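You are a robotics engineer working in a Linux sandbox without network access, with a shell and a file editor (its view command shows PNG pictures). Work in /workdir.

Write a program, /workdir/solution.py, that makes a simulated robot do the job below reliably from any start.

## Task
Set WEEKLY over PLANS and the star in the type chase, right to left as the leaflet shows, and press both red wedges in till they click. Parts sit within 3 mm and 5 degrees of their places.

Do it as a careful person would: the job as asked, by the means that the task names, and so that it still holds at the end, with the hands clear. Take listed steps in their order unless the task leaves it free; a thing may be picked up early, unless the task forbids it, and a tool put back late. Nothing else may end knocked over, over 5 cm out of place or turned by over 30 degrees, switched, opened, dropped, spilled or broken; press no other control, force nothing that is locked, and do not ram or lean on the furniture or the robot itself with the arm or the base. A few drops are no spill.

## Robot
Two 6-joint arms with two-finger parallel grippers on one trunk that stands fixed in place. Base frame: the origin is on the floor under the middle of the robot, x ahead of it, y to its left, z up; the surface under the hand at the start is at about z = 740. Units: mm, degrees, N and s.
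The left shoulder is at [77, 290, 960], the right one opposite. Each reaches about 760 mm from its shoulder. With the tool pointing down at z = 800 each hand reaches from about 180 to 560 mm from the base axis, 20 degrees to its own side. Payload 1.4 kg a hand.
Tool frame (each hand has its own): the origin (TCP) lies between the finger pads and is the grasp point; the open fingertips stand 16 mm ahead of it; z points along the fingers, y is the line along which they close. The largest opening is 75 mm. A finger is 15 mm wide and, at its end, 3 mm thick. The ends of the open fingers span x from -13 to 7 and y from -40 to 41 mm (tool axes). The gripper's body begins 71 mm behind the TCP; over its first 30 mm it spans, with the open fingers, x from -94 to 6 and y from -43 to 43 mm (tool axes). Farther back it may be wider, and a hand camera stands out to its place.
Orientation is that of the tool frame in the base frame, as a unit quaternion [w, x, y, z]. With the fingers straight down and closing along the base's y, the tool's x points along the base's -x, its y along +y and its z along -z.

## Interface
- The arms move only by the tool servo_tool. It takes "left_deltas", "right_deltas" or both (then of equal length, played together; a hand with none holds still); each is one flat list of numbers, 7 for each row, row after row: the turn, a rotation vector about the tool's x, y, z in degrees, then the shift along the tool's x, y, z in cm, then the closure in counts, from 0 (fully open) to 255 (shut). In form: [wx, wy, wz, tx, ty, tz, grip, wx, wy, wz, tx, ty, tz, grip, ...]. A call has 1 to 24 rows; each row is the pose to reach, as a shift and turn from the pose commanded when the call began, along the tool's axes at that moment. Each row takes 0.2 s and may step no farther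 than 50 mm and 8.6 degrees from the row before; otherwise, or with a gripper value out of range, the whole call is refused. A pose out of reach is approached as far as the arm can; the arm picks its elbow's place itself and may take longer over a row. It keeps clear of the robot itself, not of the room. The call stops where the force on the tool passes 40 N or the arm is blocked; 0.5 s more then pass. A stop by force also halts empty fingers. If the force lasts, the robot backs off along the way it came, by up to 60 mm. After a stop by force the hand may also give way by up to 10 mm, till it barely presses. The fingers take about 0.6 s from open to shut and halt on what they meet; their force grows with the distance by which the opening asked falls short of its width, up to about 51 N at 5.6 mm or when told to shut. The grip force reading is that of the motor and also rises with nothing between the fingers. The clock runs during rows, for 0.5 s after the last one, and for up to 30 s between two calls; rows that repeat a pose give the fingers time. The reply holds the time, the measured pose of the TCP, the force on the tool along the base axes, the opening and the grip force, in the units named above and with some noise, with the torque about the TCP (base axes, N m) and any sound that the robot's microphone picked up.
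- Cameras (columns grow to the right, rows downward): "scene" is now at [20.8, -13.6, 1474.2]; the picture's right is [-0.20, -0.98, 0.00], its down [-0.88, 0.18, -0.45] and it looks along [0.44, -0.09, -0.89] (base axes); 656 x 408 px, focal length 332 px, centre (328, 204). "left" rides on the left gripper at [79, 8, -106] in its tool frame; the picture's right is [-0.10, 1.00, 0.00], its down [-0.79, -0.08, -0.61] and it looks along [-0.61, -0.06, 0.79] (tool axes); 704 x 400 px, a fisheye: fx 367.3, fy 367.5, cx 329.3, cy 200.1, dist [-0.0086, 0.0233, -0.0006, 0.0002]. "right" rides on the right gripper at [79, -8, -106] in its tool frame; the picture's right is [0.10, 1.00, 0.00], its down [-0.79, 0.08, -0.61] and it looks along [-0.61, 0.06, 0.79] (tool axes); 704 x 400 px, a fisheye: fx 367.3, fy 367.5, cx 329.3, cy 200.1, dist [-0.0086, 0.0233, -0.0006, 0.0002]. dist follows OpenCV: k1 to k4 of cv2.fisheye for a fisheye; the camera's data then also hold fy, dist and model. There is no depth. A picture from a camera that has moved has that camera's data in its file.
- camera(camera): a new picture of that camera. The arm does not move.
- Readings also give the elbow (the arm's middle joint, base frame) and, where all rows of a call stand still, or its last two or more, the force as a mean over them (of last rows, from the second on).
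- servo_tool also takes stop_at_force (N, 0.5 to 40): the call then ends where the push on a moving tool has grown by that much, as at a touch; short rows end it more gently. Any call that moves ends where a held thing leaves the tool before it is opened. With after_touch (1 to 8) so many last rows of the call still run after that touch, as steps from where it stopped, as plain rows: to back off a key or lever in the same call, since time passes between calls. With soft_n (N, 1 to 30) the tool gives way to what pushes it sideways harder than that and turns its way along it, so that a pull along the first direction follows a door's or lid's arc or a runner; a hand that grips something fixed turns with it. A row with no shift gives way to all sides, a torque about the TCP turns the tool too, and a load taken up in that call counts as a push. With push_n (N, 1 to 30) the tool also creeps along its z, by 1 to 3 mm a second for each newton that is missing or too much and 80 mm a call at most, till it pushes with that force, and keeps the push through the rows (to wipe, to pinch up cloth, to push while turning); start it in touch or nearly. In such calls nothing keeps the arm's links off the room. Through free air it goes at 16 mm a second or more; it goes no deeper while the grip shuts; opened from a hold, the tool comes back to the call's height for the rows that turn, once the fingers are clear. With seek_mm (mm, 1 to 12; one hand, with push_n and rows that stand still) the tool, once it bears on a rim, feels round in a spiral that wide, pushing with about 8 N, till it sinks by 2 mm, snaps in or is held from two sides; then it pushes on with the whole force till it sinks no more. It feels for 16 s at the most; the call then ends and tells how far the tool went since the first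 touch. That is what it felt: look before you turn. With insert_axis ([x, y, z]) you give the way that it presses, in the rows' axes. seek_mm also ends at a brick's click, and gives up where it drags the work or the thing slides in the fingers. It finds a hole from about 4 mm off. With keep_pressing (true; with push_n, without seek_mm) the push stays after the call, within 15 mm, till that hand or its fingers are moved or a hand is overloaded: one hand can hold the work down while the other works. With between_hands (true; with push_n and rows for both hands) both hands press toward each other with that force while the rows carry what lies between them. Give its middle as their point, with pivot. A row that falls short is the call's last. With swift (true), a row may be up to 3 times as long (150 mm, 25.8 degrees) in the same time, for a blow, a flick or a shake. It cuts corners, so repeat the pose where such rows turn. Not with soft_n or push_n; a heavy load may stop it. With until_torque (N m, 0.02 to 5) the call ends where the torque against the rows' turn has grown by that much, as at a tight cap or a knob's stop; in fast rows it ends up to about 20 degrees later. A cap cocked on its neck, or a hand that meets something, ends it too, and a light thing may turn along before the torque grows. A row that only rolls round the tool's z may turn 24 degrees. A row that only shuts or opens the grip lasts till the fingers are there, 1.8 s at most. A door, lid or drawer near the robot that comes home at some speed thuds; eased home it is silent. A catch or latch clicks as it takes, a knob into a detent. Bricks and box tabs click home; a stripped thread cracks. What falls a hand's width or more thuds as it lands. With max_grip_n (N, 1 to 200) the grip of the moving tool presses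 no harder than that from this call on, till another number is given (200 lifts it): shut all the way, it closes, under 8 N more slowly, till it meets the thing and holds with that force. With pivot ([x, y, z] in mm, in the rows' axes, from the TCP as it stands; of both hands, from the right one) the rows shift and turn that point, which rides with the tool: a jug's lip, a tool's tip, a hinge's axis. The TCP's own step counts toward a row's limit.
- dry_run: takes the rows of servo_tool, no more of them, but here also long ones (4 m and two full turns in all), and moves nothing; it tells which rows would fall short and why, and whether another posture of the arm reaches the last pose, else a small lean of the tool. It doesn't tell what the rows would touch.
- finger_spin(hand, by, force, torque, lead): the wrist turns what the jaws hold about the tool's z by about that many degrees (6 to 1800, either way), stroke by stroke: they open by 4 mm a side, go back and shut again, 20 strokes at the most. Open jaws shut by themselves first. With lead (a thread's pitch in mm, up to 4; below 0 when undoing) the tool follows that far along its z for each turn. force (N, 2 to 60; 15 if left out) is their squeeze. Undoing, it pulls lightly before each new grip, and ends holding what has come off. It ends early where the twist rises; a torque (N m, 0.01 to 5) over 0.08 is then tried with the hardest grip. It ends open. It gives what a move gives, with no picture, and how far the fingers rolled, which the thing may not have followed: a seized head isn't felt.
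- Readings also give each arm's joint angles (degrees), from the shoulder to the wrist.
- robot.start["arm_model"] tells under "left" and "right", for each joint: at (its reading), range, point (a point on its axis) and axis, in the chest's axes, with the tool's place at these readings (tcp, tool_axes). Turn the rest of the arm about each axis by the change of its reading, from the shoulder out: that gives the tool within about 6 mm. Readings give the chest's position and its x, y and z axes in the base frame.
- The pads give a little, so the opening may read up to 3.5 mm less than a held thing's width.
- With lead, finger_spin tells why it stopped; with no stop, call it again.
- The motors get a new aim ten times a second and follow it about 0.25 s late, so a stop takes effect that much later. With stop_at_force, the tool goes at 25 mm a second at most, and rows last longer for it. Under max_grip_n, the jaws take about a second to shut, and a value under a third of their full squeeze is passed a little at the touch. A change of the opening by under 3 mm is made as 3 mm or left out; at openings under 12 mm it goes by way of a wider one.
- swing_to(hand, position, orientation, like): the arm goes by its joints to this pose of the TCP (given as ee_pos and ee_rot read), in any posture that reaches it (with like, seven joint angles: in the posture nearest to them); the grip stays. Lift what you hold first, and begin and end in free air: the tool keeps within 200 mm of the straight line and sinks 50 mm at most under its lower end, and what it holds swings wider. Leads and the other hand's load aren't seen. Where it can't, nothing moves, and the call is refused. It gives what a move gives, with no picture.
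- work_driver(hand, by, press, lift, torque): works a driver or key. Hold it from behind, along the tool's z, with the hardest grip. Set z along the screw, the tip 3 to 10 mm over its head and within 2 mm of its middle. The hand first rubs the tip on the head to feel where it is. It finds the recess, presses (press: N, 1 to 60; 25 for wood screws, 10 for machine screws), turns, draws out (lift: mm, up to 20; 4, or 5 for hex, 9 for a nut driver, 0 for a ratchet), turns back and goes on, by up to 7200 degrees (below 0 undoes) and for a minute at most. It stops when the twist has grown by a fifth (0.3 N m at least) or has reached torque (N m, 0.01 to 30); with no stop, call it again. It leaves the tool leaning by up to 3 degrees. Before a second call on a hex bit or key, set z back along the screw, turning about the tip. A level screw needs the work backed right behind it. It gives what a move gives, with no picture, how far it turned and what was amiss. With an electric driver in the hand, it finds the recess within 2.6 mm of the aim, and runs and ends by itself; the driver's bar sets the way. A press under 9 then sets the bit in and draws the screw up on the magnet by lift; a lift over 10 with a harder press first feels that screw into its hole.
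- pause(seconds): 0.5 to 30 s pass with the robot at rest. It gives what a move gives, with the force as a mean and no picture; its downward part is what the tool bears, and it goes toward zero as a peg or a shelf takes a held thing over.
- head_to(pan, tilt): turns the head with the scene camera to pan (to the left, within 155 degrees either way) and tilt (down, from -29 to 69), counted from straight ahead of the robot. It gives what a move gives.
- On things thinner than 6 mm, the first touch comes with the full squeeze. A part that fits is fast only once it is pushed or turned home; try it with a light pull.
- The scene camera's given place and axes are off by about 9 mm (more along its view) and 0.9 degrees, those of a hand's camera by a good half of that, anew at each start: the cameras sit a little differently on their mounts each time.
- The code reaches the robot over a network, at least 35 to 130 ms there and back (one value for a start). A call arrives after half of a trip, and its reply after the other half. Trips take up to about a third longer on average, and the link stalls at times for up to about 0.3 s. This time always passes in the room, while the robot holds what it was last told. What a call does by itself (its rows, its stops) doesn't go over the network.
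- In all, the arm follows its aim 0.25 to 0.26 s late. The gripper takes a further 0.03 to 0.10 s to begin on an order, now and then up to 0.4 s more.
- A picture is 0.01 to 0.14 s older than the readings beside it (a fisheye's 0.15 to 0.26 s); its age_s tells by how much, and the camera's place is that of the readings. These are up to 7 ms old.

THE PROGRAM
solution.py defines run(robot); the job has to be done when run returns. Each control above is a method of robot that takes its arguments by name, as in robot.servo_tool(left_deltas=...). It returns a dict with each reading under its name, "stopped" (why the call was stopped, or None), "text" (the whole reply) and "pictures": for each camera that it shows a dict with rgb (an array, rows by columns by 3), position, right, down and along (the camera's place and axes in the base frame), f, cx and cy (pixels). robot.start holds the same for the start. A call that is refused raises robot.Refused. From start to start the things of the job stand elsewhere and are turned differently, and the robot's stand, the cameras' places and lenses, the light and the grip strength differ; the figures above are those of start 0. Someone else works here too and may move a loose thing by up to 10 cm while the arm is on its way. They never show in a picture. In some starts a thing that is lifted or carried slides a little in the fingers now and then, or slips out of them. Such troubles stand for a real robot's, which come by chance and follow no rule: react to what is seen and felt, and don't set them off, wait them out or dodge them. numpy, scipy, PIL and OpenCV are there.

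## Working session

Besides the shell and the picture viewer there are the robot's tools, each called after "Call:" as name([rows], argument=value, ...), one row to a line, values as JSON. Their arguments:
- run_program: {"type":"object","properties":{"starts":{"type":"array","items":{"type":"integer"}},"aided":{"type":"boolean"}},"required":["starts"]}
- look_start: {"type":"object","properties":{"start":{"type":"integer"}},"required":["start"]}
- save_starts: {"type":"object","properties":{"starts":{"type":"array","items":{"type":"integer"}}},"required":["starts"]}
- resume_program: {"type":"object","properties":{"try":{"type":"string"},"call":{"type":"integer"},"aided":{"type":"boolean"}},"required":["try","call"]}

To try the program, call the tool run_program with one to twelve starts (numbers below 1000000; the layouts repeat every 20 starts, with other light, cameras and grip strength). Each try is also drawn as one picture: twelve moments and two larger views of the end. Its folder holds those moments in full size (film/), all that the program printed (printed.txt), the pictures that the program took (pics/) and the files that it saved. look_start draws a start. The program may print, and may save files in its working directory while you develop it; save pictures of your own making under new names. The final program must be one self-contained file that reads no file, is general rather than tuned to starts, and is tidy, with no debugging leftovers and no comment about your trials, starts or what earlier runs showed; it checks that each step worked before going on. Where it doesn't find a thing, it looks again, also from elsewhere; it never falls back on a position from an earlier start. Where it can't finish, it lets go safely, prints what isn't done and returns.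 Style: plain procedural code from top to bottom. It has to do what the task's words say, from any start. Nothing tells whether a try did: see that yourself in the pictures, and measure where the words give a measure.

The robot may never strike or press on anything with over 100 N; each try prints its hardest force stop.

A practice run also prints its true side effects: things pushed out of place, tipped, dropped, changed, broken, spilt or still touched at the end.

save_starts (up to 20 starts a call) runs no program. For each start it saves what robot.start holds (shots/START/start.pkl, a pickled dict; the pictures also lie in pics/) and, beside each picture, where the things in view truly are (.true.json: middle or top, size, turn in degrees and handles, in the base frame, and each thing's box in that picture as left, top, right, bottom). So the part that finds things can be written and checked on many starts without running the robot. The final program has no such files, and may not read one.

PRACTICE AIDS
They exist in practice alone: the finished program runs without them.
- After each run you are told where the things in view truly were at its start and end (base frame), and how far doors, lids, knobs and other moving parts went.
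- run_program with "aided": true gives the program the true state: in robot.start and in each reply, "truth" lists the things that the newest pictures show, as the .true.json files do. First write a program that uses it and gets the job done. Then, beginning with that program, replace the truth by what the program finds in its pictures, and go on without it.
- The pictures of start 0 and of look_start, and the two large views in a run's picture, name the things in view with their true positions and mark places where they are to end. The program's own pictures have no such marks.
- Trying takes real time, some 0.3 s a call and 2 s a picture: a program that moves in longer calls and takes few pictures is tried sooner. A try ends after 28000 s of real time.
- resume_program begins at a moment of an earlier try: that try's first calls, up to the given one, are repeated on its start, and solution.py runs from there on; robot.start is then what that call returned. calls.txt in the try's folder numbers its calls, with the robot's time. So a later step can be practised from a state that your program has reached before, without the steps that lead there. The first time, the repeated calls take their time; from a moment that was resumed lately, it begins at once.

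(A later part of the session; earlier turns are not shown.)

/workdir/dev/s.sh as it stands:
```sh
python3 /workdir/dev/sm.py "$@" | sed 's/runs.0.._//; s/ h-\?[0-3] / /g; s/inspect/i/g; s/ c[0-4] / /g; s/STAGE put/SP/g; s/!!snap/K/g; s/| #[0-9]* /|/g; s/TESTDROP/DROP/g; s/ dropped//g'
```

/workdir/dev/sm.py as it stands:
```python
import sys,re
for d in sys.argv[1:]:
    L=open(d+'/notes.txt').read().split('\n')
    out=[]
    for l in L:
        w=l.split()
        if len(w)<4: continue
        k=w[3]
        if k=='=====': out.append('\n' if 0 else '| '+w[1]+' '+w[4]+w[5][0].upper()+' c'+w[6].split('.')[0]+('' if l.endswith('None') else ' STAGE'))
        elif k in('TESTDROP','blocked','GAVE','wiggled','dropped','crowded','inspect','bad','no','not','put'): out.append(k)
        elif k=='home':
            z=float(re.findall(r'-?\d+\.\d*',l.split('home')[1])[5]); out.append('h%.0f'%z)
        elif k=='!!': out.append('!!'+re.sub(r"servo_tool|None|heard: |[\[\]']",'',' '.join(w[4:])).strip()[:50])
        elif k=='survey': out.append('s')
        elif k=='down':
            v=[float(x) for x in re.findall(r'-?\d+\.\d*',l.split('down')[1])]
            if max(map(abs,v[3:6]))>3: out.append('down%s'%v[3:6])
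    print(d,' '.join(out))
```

Call:
run_program(starts=[63,49,47,58,50,77,23,46], aided=true)

```text
start 63: the program ran to its end; ended at 1289 s after 658 calls; force stops 0; side effects: none; picture: runs/025_start63/film.png
truly, at the start (base frame, mm): type chase middle [278.0, 25.0, 750.0], turned 55.0 degrees; letter w type block middle [317.0, 431.0, 758.0], turned 62.0 degrees; letter e type block middle [382.0, -230.0, 758.0], turned 84.0 degrees; letter e type block middle [289.0, 227.0, 758.0], turned 116.0 degrees; letter k type block middle [289.0, -297.0, 758.0], turned 142.0 degrees; letter l type block middle [400.0, -179.0, 758.0], turned -19.0 degrees; letter y type block middle [453.0, 376.0, 758.0], turned -129.0 degrees; letter p type block middle [465.0, 309.0, 758.0], turned 71.0 degrees; letter l type block middle [224.0, -193.0, 758.0], turned 45.0 degrees; letter a type block middle [335.0, -278.0, 758.0], turned -139.0 degrees; letter n type block middle [417.0, 324.0, 758.0], turned -67.0 degrees; letter s type block middle [276.0, -173.0, 758.0], turned -177.0 degrees; star type block middle [337.0, 309.0, 758.0], turned 6.0 degrees; locking wedge middle [291.0, 345.0, 756.0], turned -131.0 degrees; locking wedge middle [270.0, 264.0, 756.0], turned -86.0 degrees; first type tray middle [344.0, 340.0, 745.0], turned -86.0 degrees
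truly, at the end (base frame, mm): type chase middle [306.0, 24.0, 750.0], turned 54.0 degrees; letter w type block middle [320.0, 88.0, 762.0], turned 54.0 degrees; letter e type block middle [294.0, 52.0, 762.0], turned 54.0 degrees; letter e type block middle [305.0, 68.0, 762.0], turned 54.0 degrees; letter k type block middle [282.0, 35.0, 762.0], turned 54.0 degrees; letter l type block middle [270.0, 19.0, 762.0], turned 54.0 degrees; letter y type block middle [258.0, 2.0, 762.0], turned 54.0 degrees; letter p type block middle [365.0, 61.0, 762.0], turned 54.0 degrees; letter l type block middle [353.0, 45.0, 762.0], turned 54.0 degrees; letter a type block middle [341.0, 28.0, 762.0], turned 54.0 degrees; letter n type block middle [327.0, 9.0, 762.0], turned 54.0 degrees; letter s type block middle [315.0, -8.0, 762.0], turned 54.0 degrees; star type block middle [301.0, -26.0, 762.0], turned 54.0 degrees; locking wedge middle [246.0, -15.0, 761.0], turned -125.0 degrees; locking wedge middle [288.0, -45.0, 761.0], turned 54.0 degrees; letter t type block middle [261.0, 407.0, 758.0], turned -91.0 degrees
Both lines are set and locked.

start 49: the program ran to its end; ended at 921 s after 481 calls; force stops 0; side effects: none; picture: runs/025_start49/film.png
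truly, at the start (base frame, mm): type chase middle [393.0, -19.0, 750.0], turned -34.0 degrees; letter w type block middle [448.0, 207.0, 758.0], turned -155.0 degrees; letter e type block middle [527.0, -359.0, 758.0], turned 46.0 degrees; letter e type block middle [470.0, 273.0, 758.0], turned -165.0 degrees; letter k type block middle [354.0, -311.0, 758.0], turned 152.0 degrees; letter l type block middle [395.0, -269.0, 758.0], turned 77.0 degrees; letter y type block middle [517.0, 382.0, 758.0], turned 113.0 degrees; letter p type block middle [338.0, 301.0, 758.0], turned 59.0 degrees; letter l type block middle [308.0, -341.0, 758.0], turned 0.0 degrees; letter a type block middle [389.0, -420.0, 758.0], turned -171.0 degrees; letter n type block middle [495.0, 321.0, 758.0], turned -139.0 degrees; letter s type block middle [451.0, -394.0, 758.0], turned -3.0 degrees; star type block middle [554.0, 251.0, 758.0], turned -145.0 degrees; locking wedge middle [295.0, 205.0, 750.0], turned 14.0 degrees; locking wedge middle [403.0, 198.0, 756.0], turned -39.0 degrees; letter r type block middle [348.0, -399.0, 758.0], turned -92.0 degrees
truly, at the end (base frame, mm): type chase middle [393.0, -20.0, 750.0], turned -35.0 degrees; letter w type block middle [457.0, -32.0, 762.0], turned -35.0 degrees; letter e type block middle [437.0, -19.0, 762.0], turned -35.0 degrees; letter e type block middle [421.0, -7.0, 762.0], turned -35.0 degrees; letter k type block middle [404.0, 4.0, 762.0], turned -35.0 degrees; letter l type block middle [415.0, -66.0, 762.0], turned -35.0 degrees; letter y type block middle [370.0, 27.0, 762.0], turned -35.0 degrees; letter p type block middle [431.0, -78.0, 762.0], turned -35.0 degrees; letter l type block middle [387.0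, 16.0, 762.0], turned -35.0 degrees; letter a type block middle [398.0, -55.0, 762.0], turned -35.0 degrees; letter n type block middle [379.0, -41.0, 762.0], turned 146.0 degrees; letter s type block middle [361.0, -29.0, 762.0], turned -34.0 degrees; star type block middle [343.0, -17.0, 762.0], turned -34.0 degrees; locking wedge middle [353.0, 39.0, 761.0], turned -34.0 degrees; locking wedge middle [324.0, -4.0, 761.0], turned -35.0 degrees; letter r type block middle [348.0, -399.0, 758.0], turned -92.0 degrees
Both lines are set and locked.

start 47: the program ran to its end; ended at 1538 s after 777 calls; force stops 0; side effects: none; picture: runs/025_start47/film.png
truly, at the start (base frame, mm): type chase middle [375.0, -50.0, 750.0], turned 170.0 degrees; letter w type block middle [440.0, 277.0, 758.0], turned 87.0 degrees; letter e type block middle [497.0, -468.0, 758.0], turned -29.0 degrees; letter e type block middle [413.0, 321.0, 758.0], turned 40.0 degrees; letter k type block middle [348.0, -369.0, 758.0], turned 5.0 degrees; letter l type block middle [500.0, -280.0, 758.0], turned -68.0 degrees; letter y type block middle [426.0, 163.0, 758.0], turned -13.0 degrees; letter p type block middle [424.0, 55.0, 752.0], turned 88.0 degrees; letter l type block middle [557.0, -380.0, 758.0], turned -50.0 degrees; letter a type block middle [467.0, -387.0, 758.0], turned -2.0 degrees; letter n type block middle [555.0, 281.0, 758.0], turned 96.0 degrees; letter s type block middle [562.0, -196.0, 749.0], turned 85.0 degrees; star type block middle [503.0, 258.0, 758.0], turned -33.0 degrees; locking wedge middle [392.0, 218.0, 756.0], turned -76.0 degrees; locking wedge middle [386.0, 128.0, 756.0], turned 40.0 degrees; letter r type block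 middle [363.0, -437.0, 758.0], turned -84.0 degrees
truly, at the end (base frame, mm): type chase middle [375.0, -50.0, 750.0], turned 169.0 degrees; letter w type block middle [311.0, -64.0, 762.0], turned 169.0 degrees; letter e type block middle [335.0, -69.0, 762.0], turned 169.0 degrees; letter e type block middle [354.0, -72.0, 762.0], turned 169.0 degrees; letter k type block middle [374.0, -76.0, 762.0], turned 169.0 degrees; letter l type block middle [395.0, -80.0, 762.0], turned 169.0 degrees; letter y type block middle [414.0, -84.0, 762.0], turned 169.0 degrees; letter p type block middle [316.0, -13.0, 762.0], turned 169.0 degrees; letter l type block middle [335.0, -16.0, 762.0], turned 169.0 degrees; letter a type block middle [356.0, -20.0, 762.0], turned 169.0 degrees; letter n type block middle [379.0, -24.0, 762.0], turned -11.0 degrees; letter s type block middle [399.0, -28.0, 762.0], turned 170.0 degrees; star type block middle [421.0, -32.0, 762.0], turned 170.0 degrees; locking wedge middle [435.0, -87.0, 761.0], turned -11.0 degrees; locking wedge middle [444.0, -36.0, 761.0], turned -10.0 degrees; letter r type block middle [363.0, -437.0, 758.0], turned -84.0 degrees
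Both lines are set and locked.

start 58: the program ran to its end; ended at 1461 s after 743 calls; force stops 0; side effects: none; picture: runs/025_start58/film.png
truly, at the start (base frame, mm): type chase middle [487.0, -88.0, 750.0], turned 145.0 degrees; letter w type block middle [386.0, 285.0, 758.0], turned 11.0 degrees; letter e type block middle [451.0, -437.0, 758.0], turned 68.0 degrees; letter e type block middle [592.0, 54.0, 750.0], turned 148.0 degrees; letter k type block middle [473.0, -375.0, 758.0], turned 0.0 degrees; letter l type block middle [596.0, -481.0, 752.0], turned 122.0 degrees; letter y type block middle [303.0, 165.0, 758.0], turned 108.0 degrees; letter p type block middle [493.0, 110.0, 758.0], turned -111.0 degrees; letter l type block middle [504.0, -455.0, 758.0], turned -133.0 degrees; letter a type block middle [543.0, -301.0, 758.0], turned -52.0 degrees; letter n type block middle [411.0, 147.0, 758.0], turned -109.0 degrees; letter s type block middle [412.0, -332.0, 758.0], turned -96.0 degrees; star type block middle [339.0, 116.0, 758.0], turned 164.0 degrees; locking wedge middle [408.0, 204.0, 756.0], turned -159.0 degrees; locking wedge middle [379.0, 48.0, 750.0], turned -151.0 degrees; letter m type block middle [452.0, -283.0, 758.0], turned -96.0 degrees
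truly, at the end (base frame, mm): type chase middle [486.0, -89.0, 750.0], turned 145.0 degrees; letter w type block middle [422.0, -75.0, 762.0], turned 145.0 degrees; letter e type block middle [442.0, -89.0, 762.0], turned 145.0 degrees; letter e type block middle [458.0, -101.0, 762.0], turned 145.0 degrees; letter k type block middle [475.0, -113.0, 762.0], turned 145.0 degrees; letter l type block middle [464.0, -42.0, 762.0], turned 145.0 degrees; letter y type block middle [508.0, -137.0, 762.0], turned 144.0 degrees; letter p type block middle [449.0, -30.0, 762.0], turned 145.0 degrees; letter l type block middle [491.0, -125.0, 762.0], turned 145.0 degrees; letter a type block middle [481.0, -54.0, 762.0], turned 145.0 degrees; letter n type block middle [500.0, -68.0, 762.0], turned -35.0 degrees; letter s type block middle [517.0, -80.0, 762.0], turned 145.0 degrees; star type block middle [536.0, -93.0, 762.0], turned 145.0 degrees; locking wedge middle [555.0, -106.0, 761.0], turned -35.0 degrees; locking wedge middle [525.0, -148.0, 761.0], turned 144.0 degrees; letter r type block middle [362.0, -419.0, 758.0], turned -91.0 degrees
Both lines are set and locked.

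start 50: the program ran to its end; ended at 1662 s after 801 calls; force stops 0; side effects: none; picture: runs/025_start50/film.png
truly, at the start (base frame, mm): type chase middle [380.0, -7.0, 750.0], turned 39.0 degrees; letter w type block middle [325.0, 207.0, 758.0], turned -130.0 degrees; letter e type block middle [447.0, -384.0, 758.0], turned 92.0 degrees; letter e type block middle [425.0, 170.0, 758.0], turned -74.0 degrees; letter k type block middle [311.0, -314.0, 758.0], turned 63.0 degrees; letter l type block middle [396.0, -379.0, 758.0], turned -20.0 degrees; letter y type block middle [204.0, 317.0, 758.0], turned 157.0 degrees; letter p type block middle [409.0, 216.0, 758.0], turned 57.0 degrees; letter l type block middle [292.0, -425.0, 758.0], turned 29.0 degrees; letter a type block middle [401.0, -432.0, 758.0], turned -35.0 degrees; letter n type block middle [418.0, 261.0, 758.0], turned -84.0 degrees; letter s type block middle [295.0, -222.0, 758.0], turned -9.0 degrees; star type block middle [338.0, 343.0, 758.0], turned -21.0 degrees; locking wedge middle [296.0, 359.0, 755.0], turned -52.0 degrees; locking wedge middle [221.0, 197.0, 756.0], turned 14.0 degrees; letter r type block middle [246.0, -400.0, 758.0], turned -96.0 degrees
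truly, at the end (base frame, mm): type chase middle [379.0, -6.0, 750.0], turned 40.0 degrees; letter w type block middle [409.0, 53.0, 762.0], turned 40.0 degrees; letter e type block middle [390.0, 37.0, 762.0], turned 40.0 degrees; letter e type block middle [375.0, 25.0, 762.0], turned 40.0 degrees; letter k type block middle [359.0, 11.0, 762.0], turned 40.0 degrees; letter l type block middle [431.0, 3.0, 762.0], turned 40.0 degrees; letter y type block middle [327.0, -14.0, 762.0], turned 40.0 degrees; letter p type block middle [445.0, 16.0, 762.0], turned 40.0 degrees; letter l type block middle [343.0, -2.0, 762.0], turned 40.0 degrees; letter a type block middle [415.0, -10.0, 762.0], turned 40.0 degrees; letter n type block middle [396.0, -25.0, 762.0], turned 40.0 degrees; letter s type block middle [380.0, -39.0, 762.0], turned 40.0 degrees; star type block middle [363.0, -53.0, 762.0], turned 40.0 degrees; locking wedge middle [312.0, -28.0, 761.0], turned 41.0 degrees; locking wedge middle [345.0, -68.0, 761.0], turned 40.0 degrees; letter r type block middle [246.0, -400.0, 758.0], turned -96.0 degrees
Both lines are set and locked.

start 77: the program ran to its end; ended at 1706 s after 881 calls; force stops 0; side effects: none; picture: runs/025_start77/film.png
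truly, at the start (base frame, mm): type chase middle [515.0, -86.0, 750.0], turned -12.0 degrees; letter w type block middle [447.0, 232.0, 758.0], turned -173.0 degrees; letter e type block middle [499.0, -370.0, 758.0], turned -120.0 degrees; letter e type block middle [512.0, 167.0, 758.0], turned 180.0 degrees; letter k type block middle [512.0, -446.0, 758.0], turned -92.0 degrees; letter l type block middle [569.0, -325.0, 758.0], turned -147.0 degrees; letter y type block middle [542.0, 108.0, 758.0], turned -26.0 degrees; letter p type block middle [455.0, 174.0, 758.0], turned 56.0 degrees; letter l type block middle [492.0, -526.0, 752.0], turned 68.0 degrees; letter a type block middle [549.0, -401.0, 758.0], turned 113.0 degrees; letter n type block middle [614.0, 344.0, 752.0], turned 18.0 degrees; letter s type block middle [361.0, -283.0, 758.0], turned -74.0 degrees; star type block middle [590.0, 87.0, 758.0], turned 17.0 degrees; locking wedge middle [390.0, 165.0, 756.0], turned -164.0 degrees; locking wedge middle [395.0, 77.0, 756.0], turned -28.0 degrees; letter m type block middle [479.0, -294.0, 758.0], turned -92.0 degrees
truly, at the end (base frame, mm): type chase middle [515.0, -87.0, 750.0], turned -11.0 degrees; letter w type block middle [580.0, -74.0, 762.0], turned -12.0 degrees; letter e type block middle [556.0, -69.0, 762.0], turned -12.0 degrees; letter e type block middle [537.0, -65.0, 762.0], turned -12.0 degrees; letter k type block middle [516.0, -61.0, 762.0], turned -12.0 degrees; letter l type block middle [555.0, -122.0, 762.0], turned -11.0 degrees; letter y type block middle [476.0, -53.0, 762.0], turned -12.0 degrees; letter p type block middle [574.0, -126.0, 762.0], turned -11.0 degrees; letter l type block middle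 [496.0, -57.0, 762.0], turned -12.0 degrees; letter a type block middle [534.0, -117.0, 762.0], turned -11.0 degrees; letter n type block middle [511.0, -113.0, 762.0], turned 169.0 degrees; letter s type block middle [491.0, -109.0, 762.0], turned -11.0 degrees; star type block middle [469.0, -104.0, 762.0], turned -11.0 degrees; locking wedge middle [456.0, -49.0, 761.0], turned 168.0 degrees; locking wedge middle [446.0, -100.0, 761.0], turned 169.0 degrees; letter r type block middle [399.0, -437.0, 758.0], turned -86.0 degrees
Both lines are set and locked.

start 23: the program ran to its end; ended at 1394 s after 642 calls; force stops 0; side effects: none; picture: runs/025_start23/film.png
truly, at the start (base frame, mm): type chase middle [278.0, 25.0, 750.0], turned 55.0 degrees; letter w type block middle [317.0, 431.0, 758.0], turned 62.0 degrees; letter e type block middle [382.0, -230.0, 758.0], turned 84.0 degrees; letter e type block middle [289.0, 227.0, 758.0], turned 116.0 degrees; letter k type block middle [289.0, -297.0, 758.0], turned 142.0 degrees; letter l type block middle [400.0, -179.0, 758.0], turned -19.0 degrees; letter y type block middle [453.0, 376.0, 758.0], turned -129.0 degrees; letter p type block middle [465.0, 309.0, 758.0], turned 71.0 degrees; letter l type block middle [224.0, -193.0, 758.0], turned 45.0 degrees; letter a type block middle [335.0, -278.0, 758.0], turned -139.0 degrees; letter n type block middle [417.0, 324.0, 758.0], turned -67.0 degrees; letter s type block middle [276.0, -173.0, 758.0], turned -177.0 degrees; star type block middle [337.0, 309.0, 758.0], turned 6.0 degrees; locking wedge middle [291.0, 345.0, 756.0], turned -131.0 degrees; locking wedge middle [270.0, 264.0, 756.0], turned -86.0 degrees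; first type tray middle [344.0, 340.0, 745.0], turned -86.0 degrees
truly, at the end (base frame, mm): type chase middle [306.0, 25.0, 750.0], turned 54.0 degrees; letter w type block middle [320.0, 89.0, 762.0], turned 54.0 degrees; letter e type block middle [294.0, 54.0, 762.0], turned 54.0 degrees; letter e type block middle [306.0, 70.0, 762.0], turned 54.0 degrees; letter k type block middle [282.0, 37.0, 762.0], turned 54.0 degrees; letter l type block middle [270.0, 20.0, 762.0], turned 54.0 degrees; letter y type block middle [258.0, 3.0, 762.0], turned 54.0 degrees; letter p type block middle [365.0, 62.0, 762.0], turned 54.0 degrees; letter l type block middle [354.0, 47.0, 762.0], turned 54.0 degrees; letter a type block middle [341.0, 30.0, 762.0], turned 54.0 degrees; letter n type block middle [327.0, 11.0, 762.0], turned -126.0 degrees; letter s type block middle [315.0, -6.0, 762.0], turned 54.0 degrees; star type block middle [302.0, -25.0, 762.0], turned 54.0 degrees; locking wedge middle [289.0, -43.0, 761.0], turned -126.0 degrees; locking wedge middle [246.0, -13.0, 761.0], turned 54.0 degrees; letter t type block middle [262.0, 407.0, 758.0], turned -91.0 degrees
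Both lines are set and locked.

start 46: the program ran to its end; ended at 1245 s after 660 calls; force stops 0; side effects: none; picture: runs/025_start46/film.png
truly, at the start (base frame, mm): type chase middle [461.0, 31.0, 750.0], turned -171.0 degrees; letter w type block middle [346.0, 285.0, 758.0], turned 24.0 degrees; letter e type block middle [411.0, -320.0, 758.0], turned 8.0 degrees; letter e type block middle [472.0, 355.0, 758.0], turned -111.0 degrees; letter k type block middle [473.0, -379.0, 758.0], turned -125.0 degrees; letter l type block middle [404.0, -204.0, 758.0], turned 4.0 degrees; letter y type block middle [550.0, 208.0, 758.0], turned -40.0 degrees; letter p type block middle [524.0, 259.0, 758.0], turned 174.0 degrees; letter l type block middle [539.0, -217.0, 758.0], turned 24.0 degrees; letter a type block middle [408.0, -270.0, 758.0], turned 16.0 degrees; letter n type block middle [419.0, 342.0, 758.0], turned -170.0 degrees; letter s type block middle [499.0, -217.0, 758.0], turned -169.0 degrees; star type block middle [510.0, 216.0, 758.0], turned -98.0 degrees; locking wedge middle [396.0, 288.0, 756.0], turned -122.0 degrees; locking wedge middle [419.0, 193.0, 756.0], turned -58.0 degrees; letter t type block middle [367.0, 353.0, 758.0], turned -100.0 degrees
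truly, at the end (base frame, mm): type chase middle [460.0, 32.0, 750.0], turned -171.0 degrees; letter w type block middle [405.0, -4.0, 762.0], turned -171.0 degrees; letter e type block middle [448.0, 4.0, 762.0], turned -171.0 degrees; letter e type block middle [429.0, 0.0, 762.0], turned -171.0 degrees; letter k type block middle [469.0, 7.0, 762.0], turned -171.0 degrees; letter l type block middle [489.0, 10.0, 762.0], turned -171.0 degrees; letter y type block middle [509.0, 14.0, 762.0], turned -171.0 degrees; letter p type block middle [392.0, 46.0, 762.0], turned -171.0 degrees; letter l type block middle [411.0, 50.0, 762.0], turned -171.0 degrees; letter a type block middle [432.0, 53.0, 762.0], turned -171.0 degrees; letter n type block middle [455.0, 58.0, 762.0], turned -171.0 degrees; letter s type block middle [476.0, 61.0, 762.0], turned -171.0 degrees; star type block middle [498.0, 64.0, 762.0], turned -171.0 degrees; locking wedge middle [529.0, 17.0, 761.0], turned -171.0 degrees; locking wedge middle [521.0, 68.0, 761.0], turned 9.0 degrees; letter r type block middle [369.0, -369.0, 758.0], turned -82.0 degrees
Both lines are set and locked.
```

```bash
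cd /workdir; ls; ls src; wc -l src/p*.py; sh dev/s.sh runs/025_start47 runs/025_start50 2>&1 | cut -c1-220 | head -120
```

```text
dev
pics
runs
shots
solution.py
src
start0
v
dbg.py
mk.sh
mkfinal.py
p1.py
p2.py
p3.py
p4.py
p5.py
p6.py
x1.py
x10.py
x2.py
x3.py
x4.py
x5.py
x6.py
x7.py
x8.py
x9.py
  309 src/p1.py
  338 src/p2.py
  195 src/p3.py
  358 src/p4.py
  200 src/p5.py
  535 src/p6.py
 1935 total
start47 s s s s s s s s s s s s s s s |WL |ER c8 SP |ER |EL c8 SP |ER |KR c8 SP |KR DROP s |KR |LR |YL c8 STAGE DROP s |YL c8 SP |YR |PL |LR c9 STAGE DROP s s s s s s i i i |LR c13 SP |LR |AR c9 SP |AR |NL i i i |SR c29 
start50 s s s s s s s s s s |WL not s |WL |EL DROP |ER s |EL DROP s s s s s i i i |EL c13 STAGE s s s s s i i i |EL c17 SP |EL DROP s s s s i i i i i i |EA cleft not s s s s s s i i i s s s s s s s s s s s s s s s s s i 
```

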